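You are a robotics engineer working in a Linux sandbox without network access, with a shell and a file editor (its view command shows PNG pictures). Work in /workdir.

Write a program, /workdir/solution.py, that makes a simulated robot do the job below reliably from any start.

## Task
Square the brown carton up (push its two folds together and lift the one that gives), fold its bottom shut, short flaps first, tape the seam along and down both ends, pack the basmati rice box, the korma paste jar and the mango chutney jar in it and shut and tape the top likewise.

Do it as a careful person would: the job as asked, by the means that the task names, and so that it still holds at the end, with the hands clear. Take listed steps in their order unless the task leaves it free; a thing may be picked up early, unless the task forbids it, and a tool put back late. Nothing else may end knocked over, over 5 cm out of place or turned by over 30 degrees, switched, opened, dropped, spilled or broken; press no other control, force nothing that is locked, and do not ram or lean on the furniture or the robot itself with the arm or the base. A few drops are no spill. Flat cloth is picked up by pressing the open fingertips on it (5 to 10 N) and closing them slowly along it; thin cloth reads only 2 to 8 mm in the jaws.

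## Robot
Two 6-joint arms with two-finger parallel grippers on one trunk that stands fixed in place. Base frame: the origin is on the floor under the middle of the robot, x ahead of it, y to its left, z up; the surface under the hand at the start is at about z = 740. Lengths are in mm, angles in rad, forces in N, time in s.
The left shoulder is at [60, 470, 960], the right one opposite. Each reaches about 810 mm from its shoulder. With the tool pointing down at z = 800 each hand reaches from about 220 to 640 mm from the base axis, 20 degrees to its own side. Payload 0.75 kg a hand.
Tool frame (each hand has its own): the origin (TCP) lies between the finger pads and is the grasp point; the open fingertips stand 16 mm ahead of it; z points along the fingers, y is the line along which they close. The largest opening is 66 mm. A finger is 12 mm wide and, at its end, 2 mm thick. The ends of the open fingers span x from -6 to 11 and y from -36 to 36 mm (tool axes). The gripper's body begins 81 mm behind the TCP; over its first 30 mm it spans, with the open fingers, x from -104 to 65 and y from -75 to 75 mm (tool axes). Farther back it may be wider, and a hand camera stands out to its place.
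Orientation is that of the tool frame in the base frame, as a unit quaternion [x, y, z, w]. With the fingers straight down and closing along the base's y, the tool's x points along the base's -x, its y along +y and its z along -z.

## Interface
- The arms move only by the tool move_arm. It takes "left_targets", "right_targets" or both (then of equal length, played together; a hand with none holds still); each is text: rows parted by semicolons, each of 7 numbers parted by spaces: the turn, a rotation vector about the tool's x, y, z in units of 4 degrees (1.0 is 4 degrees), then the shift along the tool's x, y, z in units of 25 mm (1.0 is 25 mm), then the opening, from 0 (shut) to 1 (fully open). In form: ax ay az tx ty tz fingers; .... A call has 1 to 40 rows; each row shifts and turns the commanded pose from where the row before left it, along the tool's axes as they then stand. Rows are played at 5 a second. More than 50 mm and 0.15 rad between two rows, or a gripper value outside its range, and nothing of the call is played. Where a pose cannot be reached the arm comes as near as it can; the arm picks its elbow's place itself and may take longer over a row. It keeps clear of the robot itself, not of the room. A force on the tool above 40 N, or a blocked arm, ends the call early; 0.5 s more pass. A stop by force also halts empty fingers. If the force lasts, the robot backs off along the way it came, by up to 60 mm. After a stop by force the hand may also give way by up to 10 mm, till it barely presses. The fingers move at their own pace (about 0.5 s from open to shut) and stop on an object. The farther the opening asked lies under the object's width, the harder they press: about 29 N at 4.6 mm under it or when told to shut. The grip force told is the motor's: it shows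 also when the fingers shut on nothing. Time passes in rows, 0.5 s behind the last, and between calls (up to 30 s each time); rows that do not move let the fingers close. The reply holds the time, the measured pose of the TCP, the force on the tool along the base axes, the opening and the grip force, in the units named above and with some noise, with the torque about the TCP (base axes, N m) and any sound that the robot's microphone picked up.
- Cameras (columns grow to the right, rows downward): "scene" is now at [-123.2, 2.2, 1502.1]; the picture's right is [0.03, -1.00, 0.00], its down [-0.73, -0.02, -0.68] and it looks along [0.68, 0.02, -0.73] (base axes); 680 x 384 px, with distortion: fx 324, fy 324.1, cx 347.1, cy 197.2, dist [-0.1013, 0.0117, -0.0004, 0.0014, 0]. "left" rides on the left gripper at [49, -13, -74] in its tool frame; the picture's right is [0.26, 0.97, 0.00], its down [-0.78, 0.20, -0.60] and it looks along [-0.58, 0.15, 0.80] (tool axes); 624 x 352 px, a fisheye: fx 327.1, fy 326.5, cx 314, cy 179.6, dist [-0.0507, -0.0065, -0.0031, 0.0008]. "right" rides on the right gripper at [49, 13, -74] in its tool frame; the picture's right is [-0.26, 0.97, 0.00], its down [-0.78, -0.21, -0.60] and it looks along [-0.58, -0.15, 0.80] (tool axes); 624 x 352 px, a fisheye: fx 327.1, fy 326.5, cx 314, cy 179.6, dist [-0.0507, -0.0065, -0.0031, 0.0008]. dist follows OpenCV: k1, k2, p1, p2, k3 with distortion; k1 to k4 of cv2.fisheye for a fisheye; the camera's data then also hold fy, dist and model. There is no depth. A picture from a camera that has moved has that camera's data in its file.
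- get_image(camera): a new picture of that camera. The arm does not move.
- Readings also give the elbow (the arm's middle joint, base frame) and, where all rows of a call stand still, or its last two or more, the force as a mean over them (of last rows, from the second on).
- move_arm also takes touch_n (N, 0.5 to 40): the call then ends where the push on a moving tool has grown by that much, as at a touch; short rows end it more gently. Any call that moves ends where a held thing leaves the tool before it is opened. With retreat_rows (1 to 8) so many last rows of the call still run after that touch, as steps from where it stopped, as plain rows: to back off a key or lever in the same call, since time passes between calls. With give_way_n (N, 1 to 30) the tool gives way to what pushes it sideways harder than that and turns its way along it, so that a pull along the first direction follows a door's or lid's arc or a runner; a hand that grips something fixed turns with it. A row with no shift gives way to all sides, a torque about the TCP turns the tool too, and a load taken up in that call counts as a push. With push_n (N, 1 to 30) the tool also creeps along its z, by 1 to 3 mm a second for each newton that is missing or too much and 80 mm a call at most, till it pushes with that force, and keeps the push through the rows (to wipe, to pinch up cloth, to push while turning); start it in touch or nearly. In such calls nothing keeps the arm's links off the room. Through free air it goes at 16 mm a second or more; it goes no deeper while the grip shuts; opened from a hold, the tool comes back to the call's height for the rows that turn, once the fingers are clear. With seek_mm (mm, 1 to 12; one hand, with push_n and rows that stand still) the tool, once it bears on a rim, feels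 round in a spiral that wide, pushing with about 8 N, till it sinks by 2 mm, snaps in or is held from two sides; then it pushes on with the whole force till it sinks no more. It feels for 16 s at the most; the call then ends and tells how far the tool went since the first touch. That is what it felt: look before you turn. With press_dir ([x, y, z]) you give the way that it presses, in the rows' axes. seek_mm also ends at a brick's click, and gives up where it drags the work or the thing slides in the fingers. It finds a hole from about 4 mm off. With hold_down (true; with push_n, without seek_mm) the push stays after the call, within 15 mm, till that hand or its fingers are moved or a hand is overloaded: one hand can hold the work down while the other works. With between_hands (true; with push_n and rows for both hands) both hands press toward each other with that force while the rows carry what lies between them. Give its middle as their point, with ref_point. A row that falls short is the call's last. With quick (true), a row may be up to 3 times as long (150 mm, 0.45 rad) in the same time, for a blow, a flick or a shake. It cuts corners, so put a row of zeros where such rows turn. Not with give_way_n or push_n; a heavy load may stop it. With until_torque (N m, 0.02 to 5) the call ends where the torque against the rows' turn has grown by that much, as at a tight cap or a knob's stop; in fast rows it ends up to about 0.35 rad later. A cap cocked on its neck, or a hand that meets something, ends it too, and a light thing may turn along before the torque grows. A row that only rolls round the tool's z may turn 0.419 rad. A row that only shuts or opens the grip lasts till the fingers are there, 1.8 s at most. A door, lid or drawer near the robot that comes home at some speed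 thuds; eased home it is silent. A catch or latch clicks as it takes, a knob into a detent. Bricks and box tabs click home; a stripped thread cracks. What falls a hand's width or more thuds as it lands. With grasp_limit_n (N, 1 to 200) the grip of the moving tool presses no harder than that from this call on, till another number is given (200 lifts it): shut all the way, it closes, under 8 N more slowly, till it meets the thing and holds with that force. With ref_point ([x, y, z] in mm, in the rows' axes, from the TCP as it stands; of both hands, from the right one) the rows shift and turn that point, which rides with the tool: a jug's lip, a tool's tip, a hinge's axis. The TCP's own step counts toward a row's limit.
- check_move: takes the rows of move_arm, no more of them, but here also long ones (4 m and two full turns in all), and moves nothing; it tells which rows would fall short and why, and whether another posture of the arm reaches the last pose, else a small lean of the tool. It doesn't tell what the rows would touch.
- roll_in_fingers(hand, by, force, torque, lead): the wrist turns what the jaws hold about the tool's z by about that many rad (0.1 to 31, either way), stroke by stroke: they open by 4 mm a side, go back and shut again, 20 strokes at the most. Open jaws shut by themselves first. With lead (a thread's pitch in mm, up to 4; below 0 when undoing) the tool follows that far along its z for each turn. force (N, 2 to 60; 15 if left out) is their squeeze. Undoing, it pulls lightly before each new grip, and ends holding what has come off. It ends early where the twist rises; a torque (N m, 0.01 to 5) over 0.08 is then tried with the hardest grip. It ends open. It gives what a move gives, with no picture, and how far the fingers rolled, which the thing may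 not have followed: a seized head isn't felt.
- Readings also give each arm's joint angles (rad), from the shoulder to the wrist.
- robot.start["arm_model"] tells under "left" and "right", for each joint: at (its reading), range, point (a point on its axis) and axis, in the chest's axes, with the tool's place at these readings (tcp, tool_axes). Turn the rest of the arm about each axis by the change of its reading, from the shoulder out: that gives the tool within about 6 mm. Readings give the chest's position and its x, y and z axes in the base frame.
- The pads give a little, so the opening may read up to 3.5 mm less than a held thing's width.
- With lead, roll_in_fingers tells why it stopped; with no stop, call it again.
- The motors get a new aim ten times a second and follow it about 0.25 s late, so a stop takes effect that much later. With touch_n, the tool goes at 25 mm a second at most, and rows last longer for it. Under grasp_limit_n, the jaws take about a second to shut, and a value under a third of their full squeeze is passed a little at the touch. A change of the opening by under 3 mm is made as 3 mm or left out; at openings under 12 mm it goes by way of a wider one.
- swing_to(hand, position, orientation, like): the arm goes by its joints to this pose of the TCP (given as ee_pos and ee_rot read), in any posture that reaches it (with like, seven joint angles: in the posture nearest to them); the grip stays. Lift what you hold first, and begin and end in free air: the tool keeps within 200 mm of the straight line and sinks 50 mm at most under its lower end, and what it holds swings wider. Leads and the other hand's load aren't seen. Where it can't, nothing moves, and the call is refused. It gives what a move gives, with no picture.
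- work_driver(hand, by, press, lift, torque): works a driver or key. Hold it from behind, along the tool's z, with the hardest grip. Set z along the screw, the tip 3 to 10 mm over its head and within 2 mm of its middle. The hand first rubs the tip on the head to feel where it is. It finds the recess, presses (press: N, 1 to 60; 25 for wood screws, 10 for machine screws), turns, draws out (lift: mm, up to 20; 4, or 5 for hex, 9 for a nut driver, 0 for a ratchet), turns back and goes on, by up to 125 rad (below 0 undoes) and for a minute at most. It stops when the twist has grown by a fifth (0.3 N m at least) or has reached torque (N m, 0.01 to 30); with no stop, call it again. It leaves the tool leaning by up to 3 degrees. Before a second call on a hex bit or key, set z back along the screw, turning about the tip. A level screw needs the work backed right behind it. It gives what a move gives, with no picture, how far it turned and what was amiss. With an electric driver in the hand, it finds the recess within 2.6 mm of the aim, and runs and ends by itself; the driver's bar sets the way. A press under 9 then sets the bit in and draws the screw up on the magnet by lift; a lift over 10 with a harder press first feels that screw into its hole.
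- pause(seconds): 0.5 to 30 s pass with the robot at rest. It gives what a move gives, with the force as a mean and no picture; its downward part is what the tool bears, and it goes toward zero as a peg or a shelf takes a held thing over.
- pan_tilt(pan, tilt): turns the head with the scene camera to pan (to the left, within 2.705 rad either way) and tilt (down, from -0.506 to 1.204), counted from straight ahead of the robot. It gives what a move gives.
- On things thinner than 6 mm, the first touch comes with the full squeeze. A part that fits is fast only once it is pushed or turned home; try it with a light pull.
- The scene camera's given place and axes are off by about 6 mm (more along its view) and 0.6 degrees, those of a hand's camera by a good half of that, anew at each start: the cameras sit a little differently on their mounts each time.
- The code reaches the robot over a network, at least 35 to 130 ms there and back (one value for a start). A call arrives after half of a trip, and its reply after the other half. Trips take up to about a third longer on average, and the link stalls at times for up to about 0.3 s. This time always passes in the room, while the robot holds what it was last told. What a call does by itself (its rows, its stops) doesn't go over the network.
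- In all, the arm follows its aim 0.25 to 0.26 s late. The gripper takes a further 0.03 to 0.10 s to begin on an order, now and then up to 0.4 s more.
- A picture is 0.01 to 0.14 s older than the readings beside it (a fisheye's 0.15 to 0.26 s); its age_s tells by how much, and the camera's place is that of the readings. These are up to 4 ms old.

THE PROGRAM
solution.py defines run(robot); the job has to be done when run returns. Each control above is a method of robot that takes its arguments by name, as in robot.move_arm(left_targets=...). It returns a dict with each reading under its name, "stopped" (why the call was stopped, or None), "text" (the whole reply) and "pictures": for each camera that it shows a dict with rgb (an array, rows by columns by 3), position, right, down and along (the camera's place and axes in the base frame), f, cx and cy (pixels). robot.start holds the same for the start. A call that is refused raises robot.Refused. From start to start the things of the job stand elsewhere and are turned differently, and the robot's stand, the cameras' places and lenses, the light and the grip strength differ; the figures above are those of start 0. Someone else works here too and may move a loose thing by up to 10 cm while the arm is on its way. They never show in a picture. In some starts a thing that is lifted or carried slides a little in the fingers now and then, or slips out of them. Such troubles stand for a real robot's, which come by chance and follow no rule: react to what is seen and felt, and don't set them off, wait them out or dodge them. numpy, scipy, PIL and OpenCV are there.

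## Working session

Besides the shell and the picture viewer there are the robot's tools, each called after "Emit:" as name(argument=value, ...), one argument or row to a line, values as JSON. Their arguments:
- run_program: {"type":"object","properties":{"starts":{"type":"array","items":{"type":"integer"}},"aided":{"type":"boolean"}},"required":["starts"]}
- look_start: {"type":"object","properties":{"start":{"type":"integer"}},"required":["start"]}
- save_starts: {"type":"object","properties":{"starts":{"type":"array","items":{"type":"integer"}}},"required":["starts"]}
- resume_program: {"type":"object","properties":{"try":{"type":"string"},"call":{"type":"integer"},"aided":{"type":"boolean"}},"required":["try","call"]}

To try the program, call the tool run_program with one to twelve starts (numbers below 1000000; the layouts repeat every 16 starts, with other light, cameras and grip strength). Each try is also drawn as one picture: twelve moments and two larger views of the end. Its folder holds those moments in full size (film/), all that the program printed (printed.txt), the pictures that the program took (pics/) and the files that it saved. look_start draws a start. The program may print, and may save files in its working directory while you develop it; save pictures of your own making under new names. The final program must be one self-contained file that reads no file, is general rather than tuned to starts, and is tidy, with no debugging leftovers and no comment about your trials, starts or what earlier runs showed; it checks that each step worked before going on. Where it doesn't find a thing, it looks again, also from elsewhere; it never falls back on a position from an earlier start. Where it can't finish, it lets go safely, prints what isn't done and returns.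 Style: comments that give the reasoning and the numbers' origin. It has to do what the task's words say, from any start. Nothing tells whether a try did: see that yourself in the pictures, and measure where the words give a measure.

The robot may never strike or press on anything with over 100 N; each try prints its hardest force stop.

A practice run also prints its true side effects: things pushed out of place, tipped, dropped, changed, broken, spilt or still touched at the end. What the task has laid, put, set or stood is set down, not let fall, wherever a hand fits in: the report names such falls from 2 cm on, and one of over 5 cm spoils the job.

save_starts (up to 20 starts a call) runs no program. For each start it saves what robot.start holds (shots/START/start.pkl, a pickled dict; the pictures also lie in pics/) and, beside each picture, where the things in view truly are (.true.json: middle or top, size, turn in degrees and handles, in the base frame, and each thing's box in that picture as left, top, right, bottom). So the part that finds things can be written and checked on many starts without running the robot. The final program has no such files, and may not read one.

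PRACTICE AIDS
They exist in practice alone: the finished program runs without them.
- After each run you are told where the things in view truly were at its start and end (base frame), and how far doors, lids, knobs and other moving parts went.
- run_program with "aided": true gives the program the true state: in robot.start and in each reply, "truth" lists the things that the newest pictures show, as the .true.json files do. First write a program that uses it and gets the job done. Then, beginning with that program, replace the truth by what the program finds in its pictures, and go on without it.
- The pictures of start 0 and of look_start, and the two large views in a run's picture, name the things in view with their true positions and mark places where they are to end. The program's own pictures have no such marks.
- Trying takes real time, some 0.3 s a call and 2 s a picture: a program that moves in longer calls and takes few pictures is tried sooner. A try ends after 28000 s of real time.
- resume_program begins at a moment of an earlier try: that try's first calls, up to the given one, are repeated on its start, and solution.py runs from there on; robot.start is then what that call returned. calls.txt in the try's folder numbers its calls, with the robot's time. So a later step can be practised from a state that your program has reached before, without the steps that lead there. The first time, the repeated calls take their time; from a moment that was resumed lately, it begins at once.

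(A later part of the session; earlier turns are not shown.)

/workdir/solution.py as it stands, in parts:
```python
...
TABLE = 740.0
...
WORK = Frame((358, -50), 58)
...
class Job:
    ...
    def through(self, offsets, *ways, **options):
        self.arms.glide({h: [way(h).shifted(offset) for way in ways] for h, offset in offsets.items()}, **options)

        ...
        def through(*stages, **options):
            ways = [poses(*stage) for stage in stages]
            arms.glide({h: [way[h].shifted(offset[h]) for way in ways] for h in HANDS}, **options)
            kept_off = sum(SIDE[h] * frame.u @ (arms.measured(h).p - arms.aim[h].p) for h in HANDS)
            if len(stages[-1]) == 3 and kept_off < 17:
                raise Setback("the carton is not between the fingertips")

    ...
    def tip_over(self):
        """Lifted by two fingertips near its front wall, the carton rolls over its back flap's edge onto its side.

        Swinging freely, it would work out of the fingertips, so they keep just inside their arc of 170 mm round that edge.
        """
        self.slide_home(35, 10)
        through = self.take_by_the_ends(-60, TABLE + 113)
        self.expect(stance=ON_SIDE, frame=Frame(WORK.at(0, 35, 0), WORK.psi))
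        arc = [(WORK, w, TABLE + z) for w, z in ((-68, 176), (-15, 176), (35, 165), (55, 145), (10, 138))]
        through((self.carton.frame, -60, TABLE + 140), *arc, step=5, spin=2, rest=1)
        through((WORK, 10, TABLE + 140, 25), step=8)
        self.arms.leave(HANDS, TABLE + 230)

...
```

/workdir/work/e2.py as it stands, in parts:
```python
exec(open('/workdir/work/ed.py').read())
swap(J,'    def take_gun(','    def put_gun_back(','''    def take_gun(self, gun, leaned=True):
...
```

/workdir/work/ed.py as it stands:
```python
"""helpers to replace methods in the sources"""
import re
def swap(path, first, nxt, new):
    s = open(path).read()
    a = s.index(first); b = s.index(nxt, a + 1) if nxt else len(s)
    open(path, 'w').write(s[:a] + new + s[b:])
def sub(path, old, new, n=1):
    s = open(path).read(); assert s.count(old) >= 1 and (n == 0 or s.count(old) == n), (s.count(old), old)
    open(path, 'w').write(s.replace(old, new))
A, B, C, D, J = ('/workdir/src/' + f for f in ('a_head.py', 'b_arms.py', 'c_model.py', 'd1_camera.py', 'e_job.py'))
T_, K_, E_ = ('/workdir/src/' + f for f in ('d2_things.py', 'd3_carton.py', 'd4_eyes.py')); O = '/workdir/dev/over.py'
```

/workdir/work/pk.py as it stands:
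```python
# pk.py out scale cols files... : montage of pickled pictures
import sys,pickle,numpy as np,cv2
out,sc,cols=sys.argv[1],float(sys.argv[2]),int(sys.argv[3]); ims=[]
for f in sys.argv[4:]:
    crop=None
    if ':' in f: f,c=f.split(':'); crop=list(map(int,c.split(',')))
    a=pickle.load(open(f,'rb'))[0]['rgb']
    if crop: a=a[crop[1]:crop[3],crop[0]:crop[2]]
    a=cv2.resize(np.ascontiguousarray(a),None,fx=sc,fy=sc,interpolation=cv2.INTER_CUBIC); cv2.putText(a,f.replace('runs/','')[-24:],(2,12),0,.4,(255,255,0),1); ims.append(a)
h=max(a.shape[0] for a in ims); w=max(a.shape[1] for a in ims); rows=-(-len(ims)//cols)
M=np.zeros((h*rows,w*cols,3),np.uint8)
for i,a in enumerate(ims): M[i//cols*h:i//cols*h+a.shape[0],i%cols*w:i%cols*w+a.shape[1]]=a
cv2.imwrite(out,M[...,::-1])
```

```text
truly, at the start (base frame, mm): brown carton middle [395.0, -205.0, 742.0], turned -90.0 degrees; basmati rice box middle [560.0, 41.0, 773.0], turned 42.0 degrees; brown carton inside top [350.0, -205.0, 818.0], turned -90.0 degrees; korma paste jar middle [353.0, 42.0, 773.0], turned 1.0 degrees; mango chutney jar middle [447.0, 156.0, 773.0], turned -149.0 degrees; brown carton back top flap middle [484.0, -355.0, 751.0], turned to 0.0 degrees (shut 90.0, open 0.0); brown carton back wall middle [395.0, -355.0, 751.0], turned to 178.0 degrees (shut 90.0, open 0.0); carton leaflet middle [682.0, -280.0, 873.0], turned -90.0 degrees; lid middle [353.0, 42.0, 802.0], turned 1.0 degrees; brown carton front top flap middle [484.0, -205.0, 742.0], turned to 0.0 degrees (shut 90.0, open 0.0); brown carton back bottom flap middle [306.0, -355.0, 751.0], turned to 0.0 degrees (shut 90.0, open 0.0); brown carton left top flap middle [480.0, -170.0, 748.0], turned to 0.0 degrees (shut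 90.0, open 0.0); brown carton left wall middle [395.0, -170.0, 748.0], turned to 2.0 degrees (shut 90.0, open 0.0); lid middle [447.0, 156.0, 802.0], turned -149.0 degrees; brown carton front bottom flap middle [306.0, -205.0, 742.0], turned to 0.0 degrees (shut 90.0, open 0.0); red tape gun middle [404.0, -621.0, 769.0], turned 10.0 degrees
truly, at the end (base frame, mm): brown carton middle [389.0, 19.0, 792.0], turned -30.0 degrees; wooden bead middle [330.0, 430.0, 752.0], turned 90.0 degrees; wooden bead middle [330.0, 368.0, 752.0], turned 90.0 degrees; wooden bead middle [392.0, 399.0, 752.0], turned 90.0 degrees; wooden bead middle [392.0, 337.0, 752.0], turned 90.0 degrees; red candle middle [482.0, 408.0, 773.0], turned 90.0 degrees; wooden bead middle [330.0, 306.0, 752.0], turned 90.0 degrees; red tape gun middle [407.0, -615.0, 769.0], turned 4.0 degrees; red tree stand middle [435.0, 610.0, 855.0], turned -90.0 degrees; white candle middle [482.0, 363.0, 773.0], turned 90.0 degrees; red candle middle [527.0, 408.0, 773.0], turned 90.0 degrees; white candle middle [482.0, 318.0, 773.0], turned 90.0 degrees; gold star middle [395.0, 245.0, 777.0], turned -90.0 degrees; red candle middle [527.0, 363.0, 773.0], turned 90.0 degrees; red candle middle [482.0, 273.0, 773.0], turned 90.0 degrees; candle holder middle [505.0, 340.0, 748.0], turned -90.0 degrees
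truly, parts that move: brown carton back top flap turns from 90 (shut) to 0 (open) degrees: 0 at the start, -78.1 to 90.4 on the way, 90.2 at the end; brown carton back wall turns from 90 (shut) to 0 (open) degrees: 178 at the start, 45 to 178 on the way, 91.7 at the end; brown carton front top flap turns from 90 (shut) to 0 (open) degrees: 0 at the start, -74.3 to 90.3 on the way, 90.3 at the end; brown carton back bottom flap turns from 90 (shut) to 0 (open) degrees: 0 at the start, -2.7 to 90.6 on the way, 90 at the end; brown carton left top flap turns from 90 (shut) to 0 (open) degrees: 0 at the start, -71.1 to 109.5 on the way, 90 at the end; brown carton left wall turns from 90 (shut) to 0 (open) degrees: 2 at the start, 2 to 135 on the way, 88.3 at the end; brown carton front bottom flap turns from 90 (shut) to 0 (open) degrees: 0 at the start, 0 to 90.5 on the way, 90 at the end; brown carton left bottom flap turns from 90 (shut) to 0 (open) degrees: 0 at the start, 0 to 151.5 on the way, 89.7 at the end

start 203: the program ran to its end; ended at 1041 s after 478 calls; force stops 0; side effects: none; picture: runs/185_start203/film.png
truly, at the start (base frame, mm): brown carton middle [362.0, -162.0, 742.0], turned -69.0 degrees; basmati rice box middle [507.0, 96.0, 773.0], turned 36.0 degrees; brown carton inside top [320.0, -178.0, 818.0], turned -69.0 degrees; korma paste jar middle [386.0, 29.0, 773.0], turned -58.0 degrees; mango chutney jar middle [531.0, 242.0, 773.0], turned -148.0 degrees; lid middle [386.0, 29.0, 802.0], turned -58.0 degrees; brown carton left wall middle [349.0, -129.0, 748.0], turned to 2.0 degrees (shut 90.0, open 0.0); brown carton front bottom flap middle [279.0, -194.0, 742.0], turned to 0.0 degrees (shut 90.0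, open 0.0); brown carton left bottom flap middle [270.0, -159.0, 748.0], turned to 0.0 degrees (shut 90.0, open 0.0); brown carton back wall middle [415.0, -302.0, 751.0], turned to 178.0 degrees (shut 90.0, open 0.0); brown carton left top flap middle [429.0, -99.0, 748.0], turned to 0.0 degrees (shut 90.0, open 0.0); brown carton front top flap middle [445.0, -130.0, 742.0], turned to 0.0 degrees (shut 90.0, open 0.0); brown carton back bottom flap middle [332.0, -334.0, 751.0], turned to 0.0 degrees (shut 90.0, open 0.0); brown carton back top flap middle [498.0, -270.0, 751.0], turned to 0.0 degrees (shut 90.0, open 0.0); lid middle [531.0, 242.0, 802.0], turned -148.0 degrees; gold star middle [445.0, 295.0, 777.0], turned -90.0 degrees
truly, at the end (base frame, mm): brown carton middle [394.0, 19.0, 792.0], turned -31.0 degrees; wooden bead middle [380.0, 480.0, 752.0], turned 90.0 degrees; wooden bead middle [380.0, 418.0, 752.0], turned 90.0 degrees; wooden bead middle [380.0, 356.0, 752.0], turned 90.0 degrees; wooden bead middle [442.0, 449.0, 752.0], turned 90.0 degrees; wooden bead middle [442.0, 387.0, 752.0], turned 90.0 degrees; red tape gun middle [496.0, -540.0, 769.0], turned 1.0 degrees; gold star middle [445.0, 295.0, 777.0], turned -90.0 degrees; red candle middle [532.0, 458.0, 773.0], turned 90.0 degrees; white candle middle [532.0, 413.0, 773.0], turned 90.0 degrees; white candle middle [532.0, 368.0, 773.0], turned 90.0 degrees; red tree stand middle [485.0, 660.0, 855.0], turned -90.0 degrees; red candle middle [532.0, 323.0, 773.0], turned 90.0 degrees; red candle middle [577.0, 458.0, 773.0], turned 90.0 degrees; red candle middle [577.0, 413.0, 773.0], turned 90.0 degrees; candle holder middle [555.0, 390.0, 748.0], turned -90.0 degrees
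truly, parts that move: brown carton left wall turns from 90 (shut) to 0 (open) degrees: 2 at the start, 2 to 135 on the way, 87.6 at the end; brown carton front bottom flap turns from 90 (shut) to 0 (open) degrees: 0 at the start, -0.3 to 90.5 on the way, 90 at the end; brown carton left bottom flap turns from 90 (shut) to 0 (open) degrees: 0 at the start, -0.1 to 150.1 on the way, 89.7 at the end; brown carton back wall turns from 90 (shut) to 0 (open) degrees: 178 at the start, 45 to 178 on the way, 92.4 at the end; brown carton left top flap turns from 90 (shut) to 0 (open) degrees: 0 at the start, -71.5 to 108.9 on the way, 90 at the end; brown carton front top flap turns from 90 (shut) to 0 (open) degrees: 0 at the start, -73.2 to 90.3 on the way, 90.3 at the end; brown carton back bottom flap turns from 90 (shut) to 0 (open) degrees: 0 at the start, -2.8 to 90.5 on the way, 90 at the end; brown carton back top flap turns from 90 (shut) to 0 (open) degrees: 0 at the start, -78.9 to 90.4 on the way, 90.2 at the end

start 210: the program ran to its end; ended at 1088 s after 483 calls; force stops 0; side effects: none; picture: runs/185_start210/film.png
truly, at the start (base frame, mm): brown carton middle [401.0, -248.0, 742.0], turned -102.0 degrees; basmati rice box middle [400.0, 42.0, 773.0], turned 103.0 degrees; brown carton inside top [357.0, -239.0, 818.0], turned -102.0 degrees; korma paste jar middle [312.0, 194.0, 773.0], turned 125.0 degrees; mango chutney jar middle [545.0, 93.0, 773.0], turned -130.0 degrees; lid middle [312.0, 194.0, 802.0], turned 125.0 degrees; brown carton left bottom flap middle [325.0, -196.0, 748.0], turned to 0.0 degrees (shut 90.0, open 0.0); brown carton front bottom flap middle [314.0, -229.0, 742.0], turned to 0.0 degrees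 (shut 90.0, open 0.0); brown carton left wall middle [408.0, -214.0, 748.0], turned to 2.0 degrees (shut 90.0, open 0.0); brown carton back bottom flap middle [282.0, -376.0, 751.0], turned to 0.0 degrees (shut 90.0, open 0.0); brown carton back wall middle [369.0, -395.0, 751.0], turned to 178.0 degrees (shut 90.0, open 0.0); lid middle [545.0, 93.0, 802.0], turned -130.0 degrees; gold star middle [395.0, 245.0, 777.0], turned -90.0 degrees; brown carton left top flap middle [491.0, -232.0, 748.0], turned to 0.0 degrees (shut 90.0, open 0.0); brown carton front top flap middle [487.0, -267.0, 742.0], turned to 0.0 degrees (shut 90.0, open 0.0); brown carton back top flap middle [456.0, -414.0, 751.0], turned to 0.0 degrees (shut 90.0, open 0.0)
truly, at the end (base frame, mm): brown carton middle [395.0, 12.0, 792.0], turned -31.0 degrees; wooden bead middle [330.0, 430.0, 752.0], turned 90.0 degrees; wooden bead middle [330.0, 368.0, 752.0], turned 90.0 degrees; wooden bead middle [392.0, 399.0, 752.0], turned 90.0 degrees; red candle middle [482.0, 408.0, 773.0], turned 90.0 degrees; wooden bead middle [392.0, 337.0, 752.0], turned 90.0 degrees; wooden bead middle [330.0, 306.0, 752.0], turned 90.0 degrees; white candle middle [482.0, 363.0, 773.0], turned 90.0 degrees; red tree stand middle [435.0, 610.0, 855.0], turned -90.0 degrees; red candle middle [527.0, 408.0, 773.0], turned 90.0 degrees; white candle middle [482.0, 318.0, 773.0], turned 90.0 degrees; red tape gun middle [470.0, -620.0, 769.0], turned 12.0 degrees; gold star middle [395.0, 245.0, 777.0], turned -90.0 degrees; red candle middle [527.0, 363.0, 773.0], turned 90.0 degrees; red candle middle [482.0, 273.0, 773.0], turned 90.0 degrees; candle holder middle [505.0, 340.0, 748.0], turned -90.0 degrees
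truly, parts that move: brown carton left bottom flap turns from 90 (shut) to 0 (open) degrees: 0 at the start, 0 to 150.5 on the way, 89.7 at the end; brown carton front bottom flap turns from 90 (shut) to 0 (open) degrees: 0 at the start, 0 to 90.5 on the way, 90 at the end; brown carton left wall turns from 90 (shut) to 0 (open) degrees: 2 at the start, 2 to 135 on the way, 88.1 at the end; brown carton back bottom flap turns from 90 (shut) to 0 (open) degrees: 0 at the start, -2.7 to 90.5 on the way, 90 at the end; brown carton back wall turns from 90 (shut) to 0 (open) degrees: 178 at the start, 45 to 178 on the way, 91.9 at the end; brown carton left top flap turns from 90 (shut) to 0 (open) degrees: 0 at the start, -72.6 to 109.2 on the way, 90 at the end; brown carton front top flap turns from 90 (shut) to 0 (open) degrees: 0 at the start, -73.3 to 90.3 on the way, 90.3 at the end; brown carton back top flap turns from 90 (shut) to 0 (open) degrees: 0 at the start, -77.4 to 90.4 on the way, 90.2 at the end

start 226: the program ran to its end; ended at 1090 s after 499 calls; force stops 0; side effects: none; picture: runs/185_start226/film.png
truly, at the start (base frame, mm): brown carton middle [401.0, -248.0, 742.0], turned -102.0 degrees; basmati rice box middle [400.0, 43.0, 773.0], turned 103.0 degrees; brown carton inside top [357.0, -239.0, 818.0], turned -102.0 degrees; korma paste jar middle [312.0, 194.0, 773.0], turned 125.0 degrees; mango chutney jar middle [545.0, 93.0, 773.0], turned -130.0 degrees; lid middle [312.0, 194.0, 802.0], turned 125.0 degrees; lid middle [545.0, 93.0, 802.0], turned -130.0 degrees; gold star middle [395.0, 245.0, 777.0], turned -90.0 degrees; red candle middle [482.0, 273.0, 773.0], turned 90.0 degrees; wooden bead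 middle [330.0, 306.0, 752.0], turned 90.0 degrees; white candle middle [527.0, 273.0, 773.0], turned 90.0 degrees; brown carton left bottom flap middle [325.0, -196.0, 748.0], turned to 0.0 degrees (shut 90.0, open 0.0); brown carton front bottom flap middle [314.0, -229.0, 742.0], turned to 0.0 degrees (shut 90.0, open 0.0); white candle middle [482.0, 318.0, 773.0], turned 90.0 degrees; wooden bead middle [392.0, 337.0, 752.0], turned 90.0 degrees; brown carton left wall middle [408.0, -214.0, 748.0], turned to 2.0 degrees (shut 90.0, open 0.0)
truly, at the end (base frame, mm): brown carton middle [400.0, 14.0, 792.0], turned -29.0 degrees; wooden bead middle [330.0, 430.0, 752.0], turned 90.0 degrees; wooden bead middle [330.0, 368.0, 752.0], turned 90.0 degrees; wooden bead middle [392.0, 399.0, 752.0], turned 90.0 degrees; red candle middle [482.0, 408.0, 773.0], turned 90.0 degrees; wooden bead middle [392.0, 337.0, 752.0], turned 90.0 degrees; wooden bead middle [330.0, 306.0, 752.0], turned 90.0 degrees; white candle middle [482.0, 363.0, 773.0], turned 90.0 degrees; red tree stand middle [435.0, 610.0, 855.0], turned -90.0 degrees; red candle middle [527.0, 408.0, 773.0], turned 90.0 degrees; white candle middle [482.0, 318.0, 773.0], turned 90.0 degrees; red tape gun middle [467.0, -615.0, 769.0], turned 14.0 degrees; gold star middle [395.0, 244.0, 777.0], turned -90.0 degrees; red candle middle [527.0, 363.0, 773.0], turned 90.0 degrees; red candle middle [482.0, 273.0, 773.0], turned 90.0 degrees; candle holder middle [505.0, 340.0, 748.0], turned -90.0 degrees
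truly, parts that move: brown carton left bottom flap turns from 90 (shut) to 0 (open) degrees: 0 at the start, 0 to 149.8 on the way, 89.7 at the end; brown carton front bottom flap turns from 90 (shut) to 0 (open) degrees: 0 at the start, -0.5 to 90.5 on the way, 90 at the end; brown carton left wall turns from 90 (shut) to 0 (open) degrees: 2 at the start, 2 to 135 on the way, 87.4 at the end; brown carton back bottom flap turns from 90 (shut) to 0 (open) degrees: 0 at the start, -2.7 to 90.5 on the way, 90 at the end; brown carton back wall turns from 90 (shut) to 0 (open) degrees: 178 at the start, 45 to 178 on the way, 92.6 at the end; brown carton back top flap turns from 90 (shut) to 0 (open) degrees: 0 at the start, -80.4 to 90.4 on the way, 90.2 at the end; brown carton left top flap turns from 90 (shut) to 0 (open) degrees: 0 at the start, -72.5 to 109.4 on the way, 90 at the end; brown carton front top flap turns from 90 (shut) to 0 (open) degrees: 0 at the start, -69.6 to 90.3 on the way, 90.3 at the end

start 201: the program ran to its end; ended at 1091 s after 515 calls; force stops 0; side effects: none; picture: runs/185_start201/film.png
truly, at the start (base frame, mm): basmati rice box middle [588.0, 188.0, 773.0], turned -128.0 degrees; brown carton inside top [424.0, -82.0, 818.0], turned -109.0 degrees; korma paste jar middle [471.0, 199.0, 773.0], turned 116.0 degrees; mango chutney jar middle [387.0, 139.0, 773.0], turned -82.0 degrees; lid middle [387.0, 139.0, 802.0], turned -82.0 degrees; brown carton front bottom flap middle [382.0, -67.0, 742.0], turned to 0.0 degrees (shut 90.0, open 0.0); brown carton left bottom flap middle [398.0, -35.0, 748.0], turned to 0.0 degrees (shut 90.0, open 0.0); brown carton back bottom flap middle [333.0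, -209.0, 751.0], turned to 0.0 degrees (shut 90.0, open 0.0); brown carton left wall middle [478.0, -63.0, 748.0], turned to 2.0 degrees (shut 90.0, open 0.0); lid middle [471.0, 199.0, 802.0], turned 116.0 degrees; brown carton back wall middle [417.0, -238.0, 751.0], turned to 178.0 degrees (shut 90.0, open 0.0); brown carton left top flap middle [558.0, -91.0, 748.0], turned to 0.0 degrees (shut 90.0, open 0.0); brown carton front top flap middle [550.0, -126.0, 742.0], turned to 0.0 degrees (shut 90.0, open 0.0); brown carton back top flap middle [501.0, -267.0, 751.0], turned to 0.0 degrees (shut 90.0, open 0.0); gold star middle [445.0, 395.0, 777.0], turned -90.0 degrees; carton leaflet middle [728.0, -167.0, 873.0], turned -90.0 degrees
truly, at the end (base frame, mm): brown carton middle [393.0, 18.0, 792.0], turned -31.0 degrees; wooden bead middle [380.0, 456.0, 752.0], turned 90.0 degrees; wooden bead middle [380.0, 518.0, 752.0], turned 90.0 degrees; gold star middle [445.0, 395.0, 777.0], turned -90.0 degrees; wooden bead middle [380.0, 580.0, 752.0], turned 90.0 degrees; red tape gun middle [453.0, -452.0, 769.0], turned 15.0 degrees; wooden bead middle [442.0, 487.0, 752.0], turned 90.0 degrees; wooden bead middle [442.0, 549.0, 752.0], turned 90.0 degrees; white candle middle [532.0, 468.0, 773.0], turned 90.0 degrees; white candle middle [532.0, 513.0, 773.0], turned 90.0 degrees; red candle middle [532.0, 423.0, 773.0], turned 90.0 degrees; red candle middle [532.0, 558.0, 773.0], turned 90.0 degrees; white candle middle [577.0, 468.0, 773.0], turned 90.0 degrees; red candle middle [577.0, 513.0, 773.0], turned 90.0 degrees; white candle middle [577.0, 423.0, 773.0], turned 90.0 degrees; candle holder middle [555.0, 490.0, 748.0], turned -90.0 degrees
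truly, parts that move: brown carton front bottom flap turns from 90 (shut) to 0 (open) degrees: 0 at the start, -0.2 to 90.6 on the way, 90 at the end; brown carton left bottom flap turns from 90 (shut) to 0 (open) degrees: 0 at the start, 0 to 151 on the way, 89.9 at the end; brown carton back bottom flap turns from 90 (shut) to 0 (open) degrees: 0 at the start, -2.6 to 90.6 on the way, 90 at the end; brown carton left wall turns from 90 (shut) to 0 (open) degrees: 2 at the start, 2 to 135 on the way, 88.8 at the end; brown carton back wall turns from 90 (shut) to 0 (open) degrees: 178 at the start, 45 to 178 on the way, 91.2 at the end; brown carton left top flap turns from 90 (shut) to 0 (open) degrees: 0 at the start, -71.4 to 109.7 on the way, 90 at the end; brown carton front top flap turns from 90 (shut) to 0 (open) degrees: 0 at the start, -76.1 to 90.4 on the way, 90.3 at the end; brown carton back top flap turns from 90 (shut) to 0 (open) degrees: 0 at the start, -78 to 90.5 on the way, 90.2 at the end

start 202: the program ran to its end; ended at 1043 s after 456 calls; force stops 0; side effects: none; picture: runs/185_start202/film.png
truly, at the start (base frame, mm): brown carton middle [445.0, -55.0, 742.0], turned -90.0 degrees; basmati rice box middle [572.0, 280.0, 773.0], turned 40.0 degrees; brown carton inside top [400.0, -55.0, 818.0], turned -90.0 degrees; korma paste jar middle [610.0, 165.0, 773.0], turned 123.0 degrees; mango chutney jar middle [447.0, 241.0, 773.0], turned -113.0 degrees; brown carton left bottom flap middle [360.0, -20.0, 748.0], turned to 0.0 degrees (shut 90.0, open 0.0); brown carton front bottom flap middle [356.0, -55.0, 742.0], turned to 0.0 degrees (shut 90.0, open 0.0); lid middle [447.0, 241.0, 802.0], turned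 -113.0 degrees; brown carton left wall middle [445.0, -20.0, 748.0], turned to 2.0 degrees (shut 90.0, open 0.0); brown carton back bottom flap middle [356.0, -205.0, 751.0], turned to 0.0 degrees (shut 90.0, open 0.0); brown carton back wall middle [445.0, -205.0, 751.0], turned to 178.0 degrees (shut 90.0, open 0.0); brown carton left top flap middle [530.0, -20.0, 748.0], turned to 0.0 degrees (shut 90.0, open 0.0); gold star middle [445.0, 395.0, 777.0], turned -90.0 degrees; brown carton front top flap middle [534.0, -55.0, 742.0], turned to 0.0 degrees (shut 90.0, open 0.0); lid middle [610.0, 165.0, 802.0], turned 123.0 degrees; brown carton back top flap middle [534.0, -205.0, 751.0], turned to 0.0 degrees (shut 90.0, open 0.0)
truly, at the end (base frame, mm): brown carton middle [390.0, 16.0, 792.0], turned -31.0 degrees; wooden bead middle [380.0, 456.0, 752.0], turned 90.0 degrees; wooden bead middle [380.0, 518.0, 752.0], turned 90.0 degrees; gold star middle [445.0, 395.0, 777.0], turned -90.0 degrees; wooden bead middle [380.0, 580.0, 752.0], turned 90.0 degrees; wooden bead middle [442.0, 487.0, 752.0], turned 90.0 degrees; red tape gun middle [461.0, -467.0, 769.0], turned 11.0 degrees; wooden bead middle [442.0, 549.0, 752.0], turned 90.0 degrees; white candle middle [532.0, 468.0, 773.0], turned 90.0 degrees; white candle middle [532.0, 513.0, 773.0], turned 90.0 degrees; red candle middle [532.0, 423.0, 773.0], turned 90.0 degrees; red candle middle [532.0, 558.0, 773.0], turned 90.0 degrees; white candle middle [577.0, 468.0, 773.0], turned 90.0 degrees; red candle middle [577.0, 513.0, 773.0], turned 90.0 degrees; white candle middle [577.0, 423.0, 773.0], turned 90.0 degrees; candle holder middle [555.0, 490.0, 748.0], turned -90.0 degrees
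truly, parts that move: brown carton left bottom flap turns from 90 (shut) to 0 (open) degrees: 0 at the start, 0 to 149.9 on the way, 89.8 at the end; brown carton front bottom flap turns from 90 (shut) to 0 (open) degrees: 0 at the start, -0.2 to 90.3 on the way, 90 at the end; brown carton left wall turns from 90 (shut) to 0 (open) degrees: 2 at the start, 2 to 135 on the way, 87.4 at the end; brown carton back bottom flap turns from 90 (shut) to 0 (open) degrees: 0 at the start, -3.5 to 90.3 on the way, 90 at the end; brown carton back wall turns from 90 (shut) to 0 (open) degrees: 178 at the start, 45 to 178 on the way, 92.6 at the end; brown carton left top flap turns from 90 (shut) to 0 (open) degrees: 0 at the start, -73.4 to 110 on the way, 90 at the end; brown carton front top flap turns from 90 (shut) to 0 (open) degrees: 0 at the start, -72.1 to 90.3 on the way, 90.3 at the end; brown carton back top flap turns from 90 (shut) to 0 (open) degrees: 0 at the start, -78.8 to 90.4 on the way, 90.2 at the end

start 205: the program ran to its end; ended at 1016 s after 445 calls; force stops 0; side effects: none; picture: runs/185_start205/film.png
truly, at the start (base frame, mm): brown carton middle [445.0, -55.0, 742.0], turned -90.0 degrees; basmati rice box middle [524.0, 259.0, 773.0], turned -13.0 degrees; brown carton inside top [400.0, -55.0, 818.0], turned -90.0 degrees; korma paste jar middle [334.0, 209.0, 773.0], turned 10.0 degrees; mango chutney jar middle [411.0, 149.0, 773.0], turned 102.0 degrees; lid middle [334.0, 209.0, 802.0], turned 10.0 degrees; brown carton front bottom flap middle [356.0, -55.0, 742.0], turned to 0.0 degrees (shut 90.0, open 0.0); lid middle [411.0, 149.0, 802.0], turned 102.0 degrees; brown carton left bottom flap middle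 [360.0, -20.0, 748.0], turned to 0.0 degrees (shut 90.0, open 0.0); brown carton back bottom flap middle [356.0, -205.0, 751.0], turned to 0.0 degrees (shut 90.0, open 0.0); brown carton left wall middle [445.0, -20.0, 748.0], turned to 2.0 degrees (shut 90.0, open 0.0); brown carton back wall middle [445.0, -205.0, 751.0], turned to 178.0 degrees (shut 90.0, open 0.0); gold star middle [445.0, 395.0, 777.0], turned -90.0 degrees; brown carton left top flap middle [530.0, -20.0, 748.0], turned to 0.0 degrees (shut 90.0, open 0.0); brown carton front top flap middle [534.0, -55.0, 742.0], turned to 0.0 degrees (shut 90.0, open 0.0); brown carton back top flap middle [534.0, -205.0, 751.0], turned to 0.0 degrees (shut 90.0, open 0.0)
truly, at the end (base frame, mm): brown carton middle [392.0, 16.0, 792.0], turned -31.0 degrees; wooden bead middle [380.0, 456.0, 752.0], turned 90.0 degrees; wooden bead middle [380.0, 518.0, 752.0], turned 90.0 degrees; gold star middle [445.0, 395.0, 777.0], turned -90.0 degrees; wooden bead middle [380.0, 580.0, 752.0], turned 90.0 degrees; wooden bead middle [442.0, 487.0, 752.0], turned 90.0 degrees; red tape gun middle [463.0, -470.0, 769.0], turned 10.0 degrees; wooden bead middle [442.0, 549.0, 752.0], turned 90.0 degrees; white candle middle [532.0, 468.0, 773.0], turned 90.0 degrees; white candle middle [532.0, 513.0, 773.0], turned 90.0 degrees; red candle middle [532.0, 423.0, 773.0], turned 90.0 degrees; red candle middle [532.0, 558.0, 773.0], turned 90.0 degrees; white candle middle [577.0, 468.0, 773.0], turned 90.0 degrees; red candle middle [577.0, 513.0, 773.0], turned 90.0 degrees; white candle middle [577.0, 423.0, 773.0], turned 90.0 degrees; candle holder middle [555.0, 490.0, 748.0], turned -90.0 degrees
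truly, parts that move: brown carton front bottom flap turns from 90 (shut) to 0 (open) degrees: 0 at the start, -0.4 to 90.4 on the way, 90 at the end; brown carton left bottom flap turns from 90 (shut) to 0 (open) degrees: 0 at the start, 0 to 150.7 on the way, 89.7 at the end; brown carton back bottom flap turns from 90 (shut) to 0 (open) degrees: 0 at the start, -3 to 90.4 on the way, 90 at the end; brown carton left wall turns from 90 (shut) to 0 (open) degrees: 2 at the start, 2 to 135 on the way, 89.4 at the end; brown carton back wall turns from 90 (shut) to 0 (open) degrees: 178 at the start, 45 to 178 on the way, 90.6 at the end; brown carton left top flap turns from 90 (shut) to 0 (open) degrees: 0 at the start, -72.2 to 109.5 on the way, 90 at the end; brown carton front top flap turns from 90 (shut) to 0 (open) degrees: 0 at the start, -75.9 to 90.3 on the way, 90.3 at the end; brown carton back top flap turns from 90 (shut) to 0 (open) degrees: 0 at the start, -78.8 to 90.5 on the way, 90.2 at the end

start 208: the program ran to its end; ended at 1071 s after 498 calls; force stops 0; side effects: none; picture: runs/185_start208/film.png
truly, at the start (base frame, mm): basmati rice box middle [599.0, 146.0, 773.0], turned 169.0 degrees; brown carton inside top [361.0, -138.0, 818.0], turned -99.0 degrees; korma paste jar middle [384.0, 104.0, 773.0], turned -155.0 degrees; mango chutney jar middle [480.0, 38.0, 773.0], turned 110.0 degrees; lid middle [384.0, 104.0, 802.0], turned -155.0 degrees; brown carton left bottom flap middle [326.0, -97.0, 748.0], turned to 0.0 degrees (shut 90.0, open 0.0); brown carton front bottom flap middle [317.0, -131.0, 742.0], turned to 0.0 degrees (shut 90.0, open 0.0); brown carton left wall middle [410.0, -111.0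, 748.0], turned to 2.0 degrees (shut 90.0, open 0.0); brown carton back bottom flap middle [293.0, -279.0, 751.0], turned to 0.0 degrees (shut 90.0, open 0.0); brown carton back wall middle [380.0, -293.0, 751.0], turned to 178.0 degrees (shut 90.0, open 0.0); lid middle [480.0, 38.0, 802.0], turned 110.0 degrees; brown carton left top flap middle [494.0, -124.0, 748.0], turned to 0.0 degrees (shut 90.0, open 0.0); brown carton front top flap middle [492.0, -160.0, 742.0], turned to 0.0 degrees (shut 90.0, open 0.0); brown carton back top flap middle [468.0, -308.0, 751.0], turned to 0.0 degrees (shut 90.0, open 0.0); gold star middle [445.0, 295.0, 777.0], turned -90.0 degrees; wooden bead middle [380.0, 356.0, 752.0], turned 90.0 degrees
truly, at the end (base frame, mm): brown carton middle [388.0, 15.0, 792.0], turned -32.0 degrees; wooden bead middle [380.0, 480.0, 752.0], turned 90.0 degrees; wooden bead middle [380.0, 418.0, 752.0], turned 90.0 degrees; wooden bead middle [380.0, 356.0, 752.0], turned 90.0 degrees; wooden bead middle [442.0, 449.0, 752.0], turned 90.0 degrees; red tape gun middle [449.0, -524.0, 769.0], turned 1.0 degrees; wooden bead middle [442.0, 387.0, 752.0], turned 90.0 degrees; gold star middle [445.0, 295.0, 777.0], turned -90.0 degrees; red candle middle [532.0, 458.0, 773.0], turned 90.0 degrees; white candle middle [532.0, 413.0, 773.0], turned 90.0 degrees; white candle middle [532.0, 368.0, 773.0], turned 90.0 degrees; red tree stand middle [485.0, 660.0, 855.0], turned -90.0 degrees; red candle middle [532.0, 323.0, 773.0], turned 90.0 degrees; red candle middle [577.0, 458.0, 773.0], turned 90.0 degrees; red candle middle [577.0, 413.0, 773.0], turned 90.0 degrees; candle holder middle [555.0, 390.0, 748.0], turned -90.0 degrees
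truly, parts that move: brown carton left bottom flap turns from 90 (shut) to 0 (open) degrees: 0 at the start, 0 to 150.7 on the way, 89.9 at the end; brown carton front bottom flap turns from 90 (shut) to 0 (open) degrees: 0 at the start, 0 to 90.5 on the way, 90 at the end; brown carton left wall turns from 90 (shut) to 0 (open) degrees: 2 at the start, 2 to 135 on the way, 88.7 at the end; brown carton back bottom flap turns from 90 (shut) to 0 (open) degrees: 0 at the start, -2.9 to 90.5 on the way, 90 at the end; brown carton back wall turns from 90 (shut) to 0 (open) degrees: 178 at the start, 45 to 178 on the way, 91.3 at the end; brown carton left top flap turns from 90 (shut) to 0 (open) degrees: 0 at the start, -74 to 109.6 on the way, 90 at the end; brown carton front top flap turns from 90 (shut) to 0 (open) degrees: 0 at the start, -74.8 to 90.4 on the way, 90.3 at the end; brown carton back top flap turns from 90 (shut) to 0 (open) degrees: 0 at the start, -77.4 to 90.5 on the way, 90.2 at the end

start 209: the program ran to its end; ended at 1148 s after 529 calls; force stops 0; side effects: none; picture: runs/185_start209/film.png
truly, at the start (base frame, mm): brown carton middle [393.0, -140.0, 742.0], turned -100.0 degrees; basmati rice box middle [548.0, 122.0, 773.0], turned -7.0 degrees; brown carton inside top [349.0, -133.0, 818.0], turned -100.0 degrees; korma paste jar middle [419.0, 52.0, 773.0], turned 98.0 degrees; mango chutney jar middle [389.0, 157.0, 773.0], turned 29.0 degrees; lid middle [389.0, 157.0, 802.0], turned 29.0 degrees; lid middle [419.0, 52.0, 802.0], turned 98.0 degrees; brown carton left bottom flap middle [315.0, -92.0, 748.0], turned to 0.0 degrees (shut 90.0, open 0.0); brown carton front bottom flap middle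 [305.0, -126.0, 742.0], turned to 0.0 degrees (shut 90.0, open 0.0); brown carton left wall middle [399.0, -106.0, 748.0], turned to 2.0 degrees (shut 90.0, open 0.0); brown carton back bottom flap middle [280.0, -273.0, 751.0], turned to 0.0 degrees (shut 90.0, open 0.0); brown carton back wall middle [368.0, -288.0, 751.0], turned to 178.0 degrees (shut 90.0, open 0.0); brown carton left top flap middle [482.0, -120.0, 748.0], turned to 0.0 degrees (shut 90.0, open 0.0); brown carton front top flap middle [480.0, -155.0, 742.0], turned to 0.0 degrees (shut 90.0, open 0.0); gold star middle [395.0, 345.0, 777.0], turned -90.0 degrees; brown carton back top flap middle [455.0, -303.0, 751.0], turned to 0.0 degrees (shut 90.0, open 0.0)
truly, at the end (base frame, mm): brown carton middle [389.0, 15.0, 792.0], turned -31.0 degrees; wooden bead middle [330.0, 468.0, 752.0], turned 90.0 degrees; wooden bead middle [330.0, 530.0, 752.0], turned 90.0 degrees; wooden bead middle [330.0, 406.0, 752.0], turned 90.0 degrees; wooden bead middle [392.0, 499.0, 752.0], turned 90.0 degrees; wooden bead middle [392.0, 437.0, 752.0], turned 90.0 degrees; red tape gun middle [424.0, -511.0, 769.0], turned 10.0 degrees; gold star middle [395.0, 345.0, 777.0], turned -90.0 degrees; white candle middle [482.0, 463.0, 773.0], turned 90.0 degrees; red candle middle [482.0, 508.0, 773.0], turned 90.0 degrees; white candle middle [482.0, 418.0, 773.0], turned 90.0 degrees; red candle middle [482.0, 373.0, 773.0], turned 90.0 degrees; red candle middle [527.0, 463.0, 773.0], turned 90.0 degrees; red candle middle [527.0, 508.0, 773.0], turned 90.0 degrees; white candle middle [527.0, 418.0, 773.0], turned 90.0 degrees; candle holder middle [505.0, 440.0, 748.0], turned -90.0 degrees
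truly, parts that move: brown carton left bottom flap turns from 90 (shut) to 0 (open) degrees: 0 at the start, 0 to 150.2 on the way, 89.7 at the end; brown carton front bottom flap turns from 90 (shut) to 0 (open) degrees: 0 at the start, -0.1 to 90.6 on the way, 90 at the end; brown carton left wall turns from 90 (shut) to 0 (open) degrees: 2 at the start, 2 to 135 on the way, 87.5 at the end; brown carton back bottom flap turns from 90 (shut) to 0 (open) degrees: 0 at the start, -2.6 to 90.6 on the way, 90 at the end; brown carton back wall turns from 90 (shut) to 0 (open) degrees: 178 at the start, 45 to 178 on the way, 92.5 at the end; brown carton left top flap turns from 90 (shut) to 0 (open) degrees: 0 at the start, -72.4 to 109.5 on the way, 90 at the end; brown carton front top flap turns from 90 (shut) to 0 (open) degrees: 0 at the start, -75.6 to 90.3 on the way, 90.3 at the end; brown carton back top flap turns from 90 (shut) to 0 (open) degrees: 0 at the start, -77.7 to 90.4 on the way, 90.2 at the end
```

```bash
cd /workdir; ./st 185 | cut -c1-260; for f in runs/185_*/log.txt; do echo ${f:5:12} $(grep -A9 "== [0-9]* tip_over" $f | grep -E "^  \[[0-9]+\] l .*\| r " | sed -n 3,6p | sed -E 's/.*e(\[[^]]*\]).*e(\[[^]]*\]).*\| (\(.*)/\3;/'); done
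```

```text
## 185_start196 1:calibrate 2:room 3:room 4:fetch 5:open_up 6:stand_up 7:short 8:long 9:tape 10:g 11:ok 12:tip_over 13:set_upright 14:splay 15:pack 16:pack 17:pack 18:top 19:tape 20:g 21:ok done 
## 185_start197 1:calibrate 2:room 3:room 4:room 5:fetch 6:fetch 7:open_up 8:stand_up 9:short 10:long 11:tape 12:g 13:ok 14:tip_over 15:set_upright 16:splay 17:pack 18:pack 19:pack 20:top 21:tape 22:g 23:ok done 
   [121] carton EYE-OFF [  50.4 -182.5] 75.8
## 185_start198 1:calibrate 2:room 3:room 4:fetch 5:open_up 6:stand_up 7:short 8:long 9:tape 10:g 11:tape 12:g 13:tape 14:g 15:ok 16:tip_over 17:set_upright 18:splay 19:pack 20:pack 21:pack 22:top 23:tape 24:g 25:g 26:ok done 
   [4] carton EYE-OFF [-14.5 -10.9] -0.0
!! [188] row 7 (right hand): the held thing left the tool :: take_gun:2028 < tape:2210
!! [212] row 7 (right hand): the held thing left the tool :: take_gun:2028 < tape:2210
    >>[505] heard: thud
!! [505] row 36 (right hand): the held thing left the tool :: play:292 < swing:335 < put_gun_back:2032 < tape:2224
## 185_start199 1:calibrate 2:room 3:room 4:room 5:fetch 6:open_up 7:stand_up 8:short 9:long 10:tape 11:g 12:ok 13:tip_over 14:set_upright 15:splay 16:pack 17:pack 18:pack 19:top 20:tape 21:g 22:ok done 
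## 185_start201 1:calibrate 2:room 3:room 4:fetch 5:room 6:fetch 7:fetch 8:open_up 9:stand_up 10:short 11:long 12:tape 13:g 14:ok 15:tip_over 16:set_upright 17:splay 18:pack 19:pack 20:pack 21:top 22:tape 23:g 24:ok done 
## 185_start202 1:calibrate 2:room 3:fetch 4:open_up 5:stand_up 6:short 7:long 8:tape 9:g 10:ok 11:tip_over 12:set_upright 13:splay 14:pack 15:pack 16:pack 17:top 18:tape 19:g 20:ok done 
## 185_start203 1:calibrate 2:room 3:room 4:fetch 5:open_up 6:stand_up 7:short 8:long 9:tape 10:g 11:ok 12:tip_over 13:set_upright 14:splay 15:pack 16:pack 17:pack 18:top 19:tape 20:g 21:ok done 
## 185_start205 1:calibrate 2:room 3:fetch 4:open_up 5:stand_up 6:short 7:long 8:tape 9:g 10:ok 11:tip_over 12:set_upright 13:splay 14:pack 15:pack 16:pack 17:top 18:tape 19:g 20:ok done 
   [4] carton EYE-OFF [-1.  13.6] -0.5
## 185_start208 1:calibrate 2:room 3:room 4:room 5:fetch 6:fetch 7:open_up 8:stand_up 9:short 10:long 11:tape 12:g 13:ok 14:tip_over 15:set_upright 16:splay 17:pack 18:pack 19:pack 20:top 21:tape 22:g 23:ok done 
   [243] carton_by_hands EYE-OFF [-12.1   2.3] 0.1
## 185_start209 1:calibrate 2:room 3:room 4:room 5:right_good 6:room 7:fetch 8:fetch 9:open_up 10:stand_up 11:short 12:long 13:tape 14:g 15:ok 16:tip_over 17:set_upright 18:splay 19:pack 20:pack 21:pack 22:top 23:tape 24:g 25:ok done 
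!! [88] the rice box is not under the hand :: good_under_hand:1186 < pick:1436 < make_room:1600
   [247] carton_by_hands EYE-OFF [-12.8   3.3] 0.2
   [274] carton_by_hands EYE-OFF [-12.7   2.6] 0.2
   [315] carton_by_hands EYE-OFF [-12.6   2.2] 0.1
## 185_start210 1:calibrate 2:room 3:room 4:fetch 5:fetch 6:open_up 7:stand_up 8:short 9:long 10:tape 11:g 12:ok 13:tip_over 14:set_upright 15:splay 16:pack 17:pack 18:pack 19:top 20:tape 21:g 22:ok done 
   [4] carton EYE-OFF [ -6.5 -12.9] 0.3
## 185_start226 1:calibrate 2:room 3:room 4:fetch 5:fetch 6:open_up 7:stand_up 8:short 9:long 10:tape 11:g 12:ok 13:tip_over 14:set_upright 15:splay 16:pack 17:pack 18:pack 19:pack 20:top 21:tape 22:g 23:ok done 
!! [257] row 15 (right hand): the held thing left the tool :: put_gun_back:2033 < tape:2224
!! [365] the carton has been moved :: confirm:1321 < put:1464 < pack:1629
185_start196 (351,-62) 62 t0 ftf=2 lw=87; (401,-7) 56 t10 lw=87; (384,-23) 57 t1 lw=87; (382,-20) 56 t0 lw=87;
185_start197 (350,-60) 63 t1 ftf=3 lw=87; (389,-19) 56 t16 lw=87; (370,-42) 55 t8 lw=87; (372,-31) 53 t0 lw=87;
185_start198 (345,-56) 61 t1 ftf=2 lw=87 rbf=93; (388,-13) 57 t15 lw=87 rbf=93; (367,-36) 55 t5 lw=87 rbf=93; (367,-28) 53 t0 lw=87 rbf=92;
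185_start199 (344,-63) 61 t0 ftf=3 lbf=92 lw=88 rbf=94; (387,-10) 57 t15 lw=88 rbf=93; (367,-32) 56 t4 lw=88 rbf=93; (364,-30) 52 t0 lw=88 rbf=93;
185_start201 (354,-64) 64 t0 ftf=2 lbf=92 lw=89 rbf=94; (398,3) 57 t7 lw=89 rbf=93; (384,-14) 58 t4 btf=4 lw=89 rbf=93; (378,-13) 56 t0 lw=89 rbf=93;
185_start202 (351,-53) 63 t0 ftf=2 lw=87; (402,1) 56 t10 lw=87; (385,-16) 57 t1 lw=87; (382,-11) 56 t0 lw=87;
185_start203 (352,-68) 63 t0 ftf=3 lw=88 rbf=94; (400,-1) 56 t9 lw=88 rbf=93; (384,-19) 58 t1 lw=88 rbf=93; (381,-14) 56 t0 lw=88 rbf=93;
185_start205 (344,-54) 63 t0 ftf=3 lw=89; (398,-0) 56 t11 lw=89; (380,-18) 57 t1 lw=89; (379,-12) 56 t0 lw=89;
185_start208 (344,-60) 61 t0 ftf=3 lbf=92 lw=89 rbf=94; (393,1) 55 t8 lw=89 rbf=93; (376,-18) 57 t1 lw=89 rbf=93; (373,-13) 55 t0 lw=89 rbf=93;
185_start209 (354,-54) 62 t0 ftf=2 lw=87 rbf=94; (395,-3) 55 t9 lw=87 rbf=94; (378,-20) 58 t1 lw=87 rbf=94; (376,-16) 56 t0 lw=87 rbf=93;
185_start210 (351,-65) 64 t0 ftf=2 lw=88; (401,-7) 56 t10 lw=88; (385,-24) 57 t1 lw=88; (383,-19) 55 t0 lw=88;
185_start226 (359,-60) 62 t0 ftf=2 lw=87; (405,-4) 56 t11 lw=87; (386,-23) 57 t2 lw=87; (385,-19) 54 t0 lw=87;
```

```bash
cd /workdir && grep -n -B6 -A16 "EYE-OFF" runs/185_start197/log.txt | cut -c1-190 | sed 's/^[0-9]*.//' ; python3 work/pk.py work/a.png 1 2 runs/185_start197/p/121s.pkl runs/178_start181/p/121s.pkl; for s in 196 197 198 199 201; do grep -A9 "== [0-9]* tip_over" runs/185_start$s/log.txt | grep -E "^  \[[0-9]+\] l .*\| r " | sed -n 3,5p | sed -E 's/ F\[[^]]*\] w0.0//g' | cut -c1-110; done
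```

```text
  [117] r [ 456 -152  771] e[0 1 3] F[-1 -1 13] w33.6 | (479,-83) -18 t0 lw=2
  [118] r [ 384 -151  771] e[ 2 -5  3] F[-6 -7  9] w33.0 | (407,-78) -15 t0 lw=2
  [119] r [ 304 -226  895] e[ 0 -1 -5] F[ 7  6 -1] w33.0 | (405,-79) -15 t0 lw=2
  [120] r [ 299 -469 1052] e[  -4 -245  152] F[ 0  1 -6] w33.0 | 
-- @120
      carton score 800.71
   [121] carton 0.5s: lying [408.8 -75.5] psi -14.2 sh 2 flaps [0 0 0 0 0 0 0 0] | err [  50.4 -182.5] 75.8 true end sh 2 [0 0 0 0 0 0 0 0] tilt 0 EYE-OFF
      rice box score 0.89
      korma jar score 0.89
      mango jar score 1.00
   [122] goods 0.3s: r [344.5 328.8   0. ] 90 err [0.5 6.8] 0 z 773 tilt 0 | k [385. 222.   0.] 0 err [7. 6.] 0 z 773 tilt 0 | m [494. 219.   0.] 0 err [-9.  8.] 0 z 773 tilt 0
      tape gun score 0.67
   [123] gun 0.3s: [ 510.9 -500.1] 22 err [9.9 5.9] 0
== 6 fetch @120 t=210 real 253
  [124] l [354  91 893] e[-4  5 -7] F[-7  8  0] w32.9 | r [ 290 -280  899] e[ 0 -2 -1] F[1 1 4] w33.0 | (405,-79) -15 t0 lw=2
  [125] l [423   4 784] e[-3  5 -8] F[-6  9  4] w32.9 | r [ 373 -208  791] e[ 0  0 -1] F[1 2 5] w33.0 | (405,-79) -15 t0 lw=2
  [126] l [427  -1 782] e[-2  5 -9] F[-12  16   2] w32.9 | (405,-79) -15 t0 lw=2
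   [127] carton_by_hands 0.3s: lying [404.8 -69.4] psi -12.9 sh 2 flaps [0 0 0 0 0 0 0 0] | err [ 9.2 -2.9] 1.9 true  sh 2 [0 0 0 0 0 0 0 0] tilt 0
  [128] l [427  -1 777] e[-2  5 -8] F[-5  8  3] w32.9 | r [ 373 -208  775] e[-1  0 -2] F[1 1 4] w33.0 | (405,-79) -15 t0 lw=2
  [129] l [426  -1 771] e[ -3   5 -10] F[-10  15   3] w32.9 | r [ 373 -208  771] e[-1 -1 -2] F[2 2 4] w33.0 | (405,-79) -15 t0 lw=2
  [130] l [427  -1 771] e[-2  5 -6] F[-9 13  6] w33.0 | r [ 373 -209  770] e[-1 -1  1] F[-1  0 14] w33.3 | (405,-79) -15 t1 lw=2
  [131] l [427  -1 768] e[-1  5 -5] F[-5  7  7] w33.3 | r [ 374 -208  771] e[ 0 -1  5] F[-4 -4 26] w34.0 | (406,-79) -15 t1 lw=2
  [132] l [428  -1 766] e[-1  5 -3] F[-8 13 10] w33.3 | (406,-79) -15 t0 lw=2
  [253] l [212 -52 857] e[-20   3  -9] | r [ 427 -180  850] e[ 13 -20 -16] | (351,-62) 62 t0 ftf=2 lw=87
  [254] l [281  45 892] e[-13  -2 -13] | r [490 -93 897] e[ 20 -25  -8] | (401,-7) 56 t10 lw=87
  [255] l [260  18 879] e[-14   4 -12] | r [ 467 -123  875] e[ 17 -22 -16] | (384,-23) 57 t1 lw=87
  [310] l [218 -48 856] e[-21   2 -10] | r [ 435 -175  852] e[ 14 -19 -14] | (350,-60) 63 t1 ftf=3 lw=87
  [311] l [279  42 891] e[-15  -5 -14] | r [491 -92 898] e[ 21 -24  -6] | (389,-19) 56 t16 lw=87
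  [312] l [260  18 878] e[-14   3 -13] | r [ 467 -124  871] e[ 17 -24 -20] | (370,-42) 55 t8 lw=87
  [309] l [214 -46 856] e[-21   2 -10] | r [ 428 -180  852] e[ 15 -20 -14] | (345,-56) 61 t1 ftf=2 lw=87 rbf=9
  [310] l [279  42 892] e[-15  -5 -13] | r [492 -95 897] e[ 21 -27  -8] | (388,-13) 57 t15 lw=87 rbf=93
  [311] l [258  17 880] e[-16   2 -11] | r [ 468 -125  870] e[ 18 -24 -21] | (367,-36) 55 t5 lw=87 rbf=93
  [269] l [212 -54 857] e[-21   1  -9] | r [ 425 -188  850] e[ 14 -21 -16] | (344,-63) 61 t0 ftf=3 lbf=92 lw=8
  [270] l [279  44 891] e[-15  -3 -13] | r [489 -93 898] e[ 19 -25  -7] | (387,-10) 57 t15 lw=88 rbf=93
  [271] l [258  17 881] e[-16   3 -10] | r [ 466 -124  869] e[ 16 -23 -22] | (367,-32) 56 t4 lw=88 rbf=93
  [298] l [216 -65 856] e[-23   1 -10] | r [ 438 -187  850] e[ 14 -21 -16] | (354,-64) 64 t0 ftf=2 lbf=92 lw=8
  [299] l [281  45 891] e[-13  -2 -14] | r [491 -94 896] e[ 21 -26  -9] | (398,3) 57 t7 lw=89 rbf=93
  [300] l [261  18 882] e[-13   4  -9] | r [ 470 -125  873] e[ 20 -24 -18] | (384,-14) 58 t4 btf=4 lw=89 rbf=9
```

View /workdir/work/a.png

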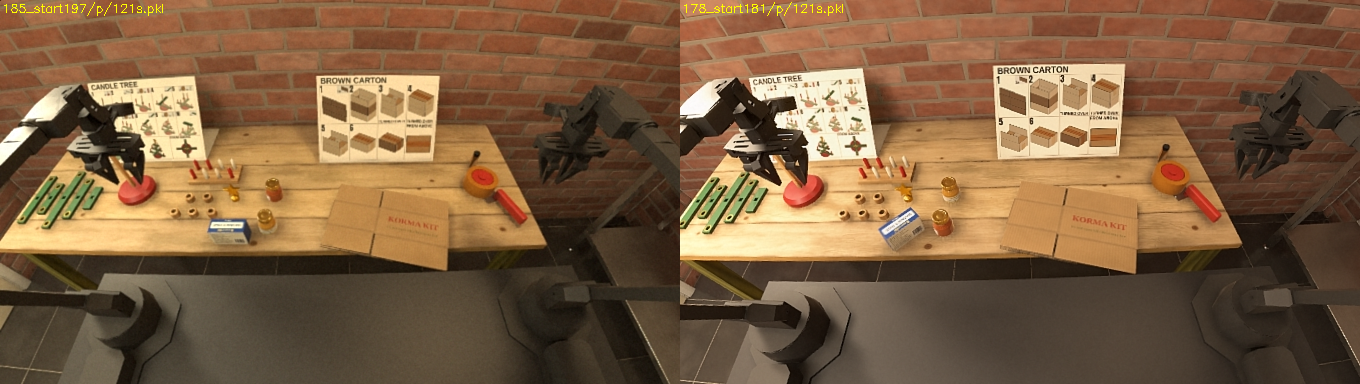

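```bash
cd /workdir && python3 - <<'E'
exec(open('/workdir/work/ed.py').read())
sub(J,"((-68, 176), (-15, 176), (35, 165), (55, 145), (10, 138))","((-70, 171), (-15, 170), (35, 159), (55, 141), (10, 135))")
sub(J,"through((WORK, 10, TABLE + 140, 25), step=8)","through((WORK, 10, TABLE + 138, 25), step=8)")
E
./bld final && cp -r src bak/src186 && sed -n 1,45p solution.py && python3 -m pyflakes solution.py 2>&1 | head; grep -n -i -E "truth|open\(|pickle|debug|trial|start [0-9]|earlier run|TODO" solution.py
```

```text
"""Squares the brown carton, shuts and tapes its bottom, packs it, and shuts and tapes its top.

Lengths are in mm and angles in degrees, in the robot's base frame.
"""
from collections import Counter, namedtuple
from contextlib import suppress
from itertools import product

import cv2
import numpy as np
from scipy import ndimage, spatial
from scipy.spatial.transform import Rotation

X, Y, Z = np.eye(3)
HANDS = ("left", "right")
SIDE = {"left": 1, "right": -1}
TABLE = 740.0


class Setback(Exception):
    """A step did not go as planned; the job lets go, looks again and goes on from what it sees."""


class Slip(Setback):
    """Something that the jaws held has left them."""


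class GiveUp(Exception):
    """The job cannot be carried on."""


# ------------------------------------------------------------------------------------------------
# Geometry
# ------------------------------------------------------------------------------------------------

def vec(*numbers):
    return np.array(numbers, float)


def norm(v):
    return float(np.linalg.norm(v))


def unit(v):
    return np.asarray(v, float) / np.linalg.norm(v)
python3.13: No module named pyflakes
```

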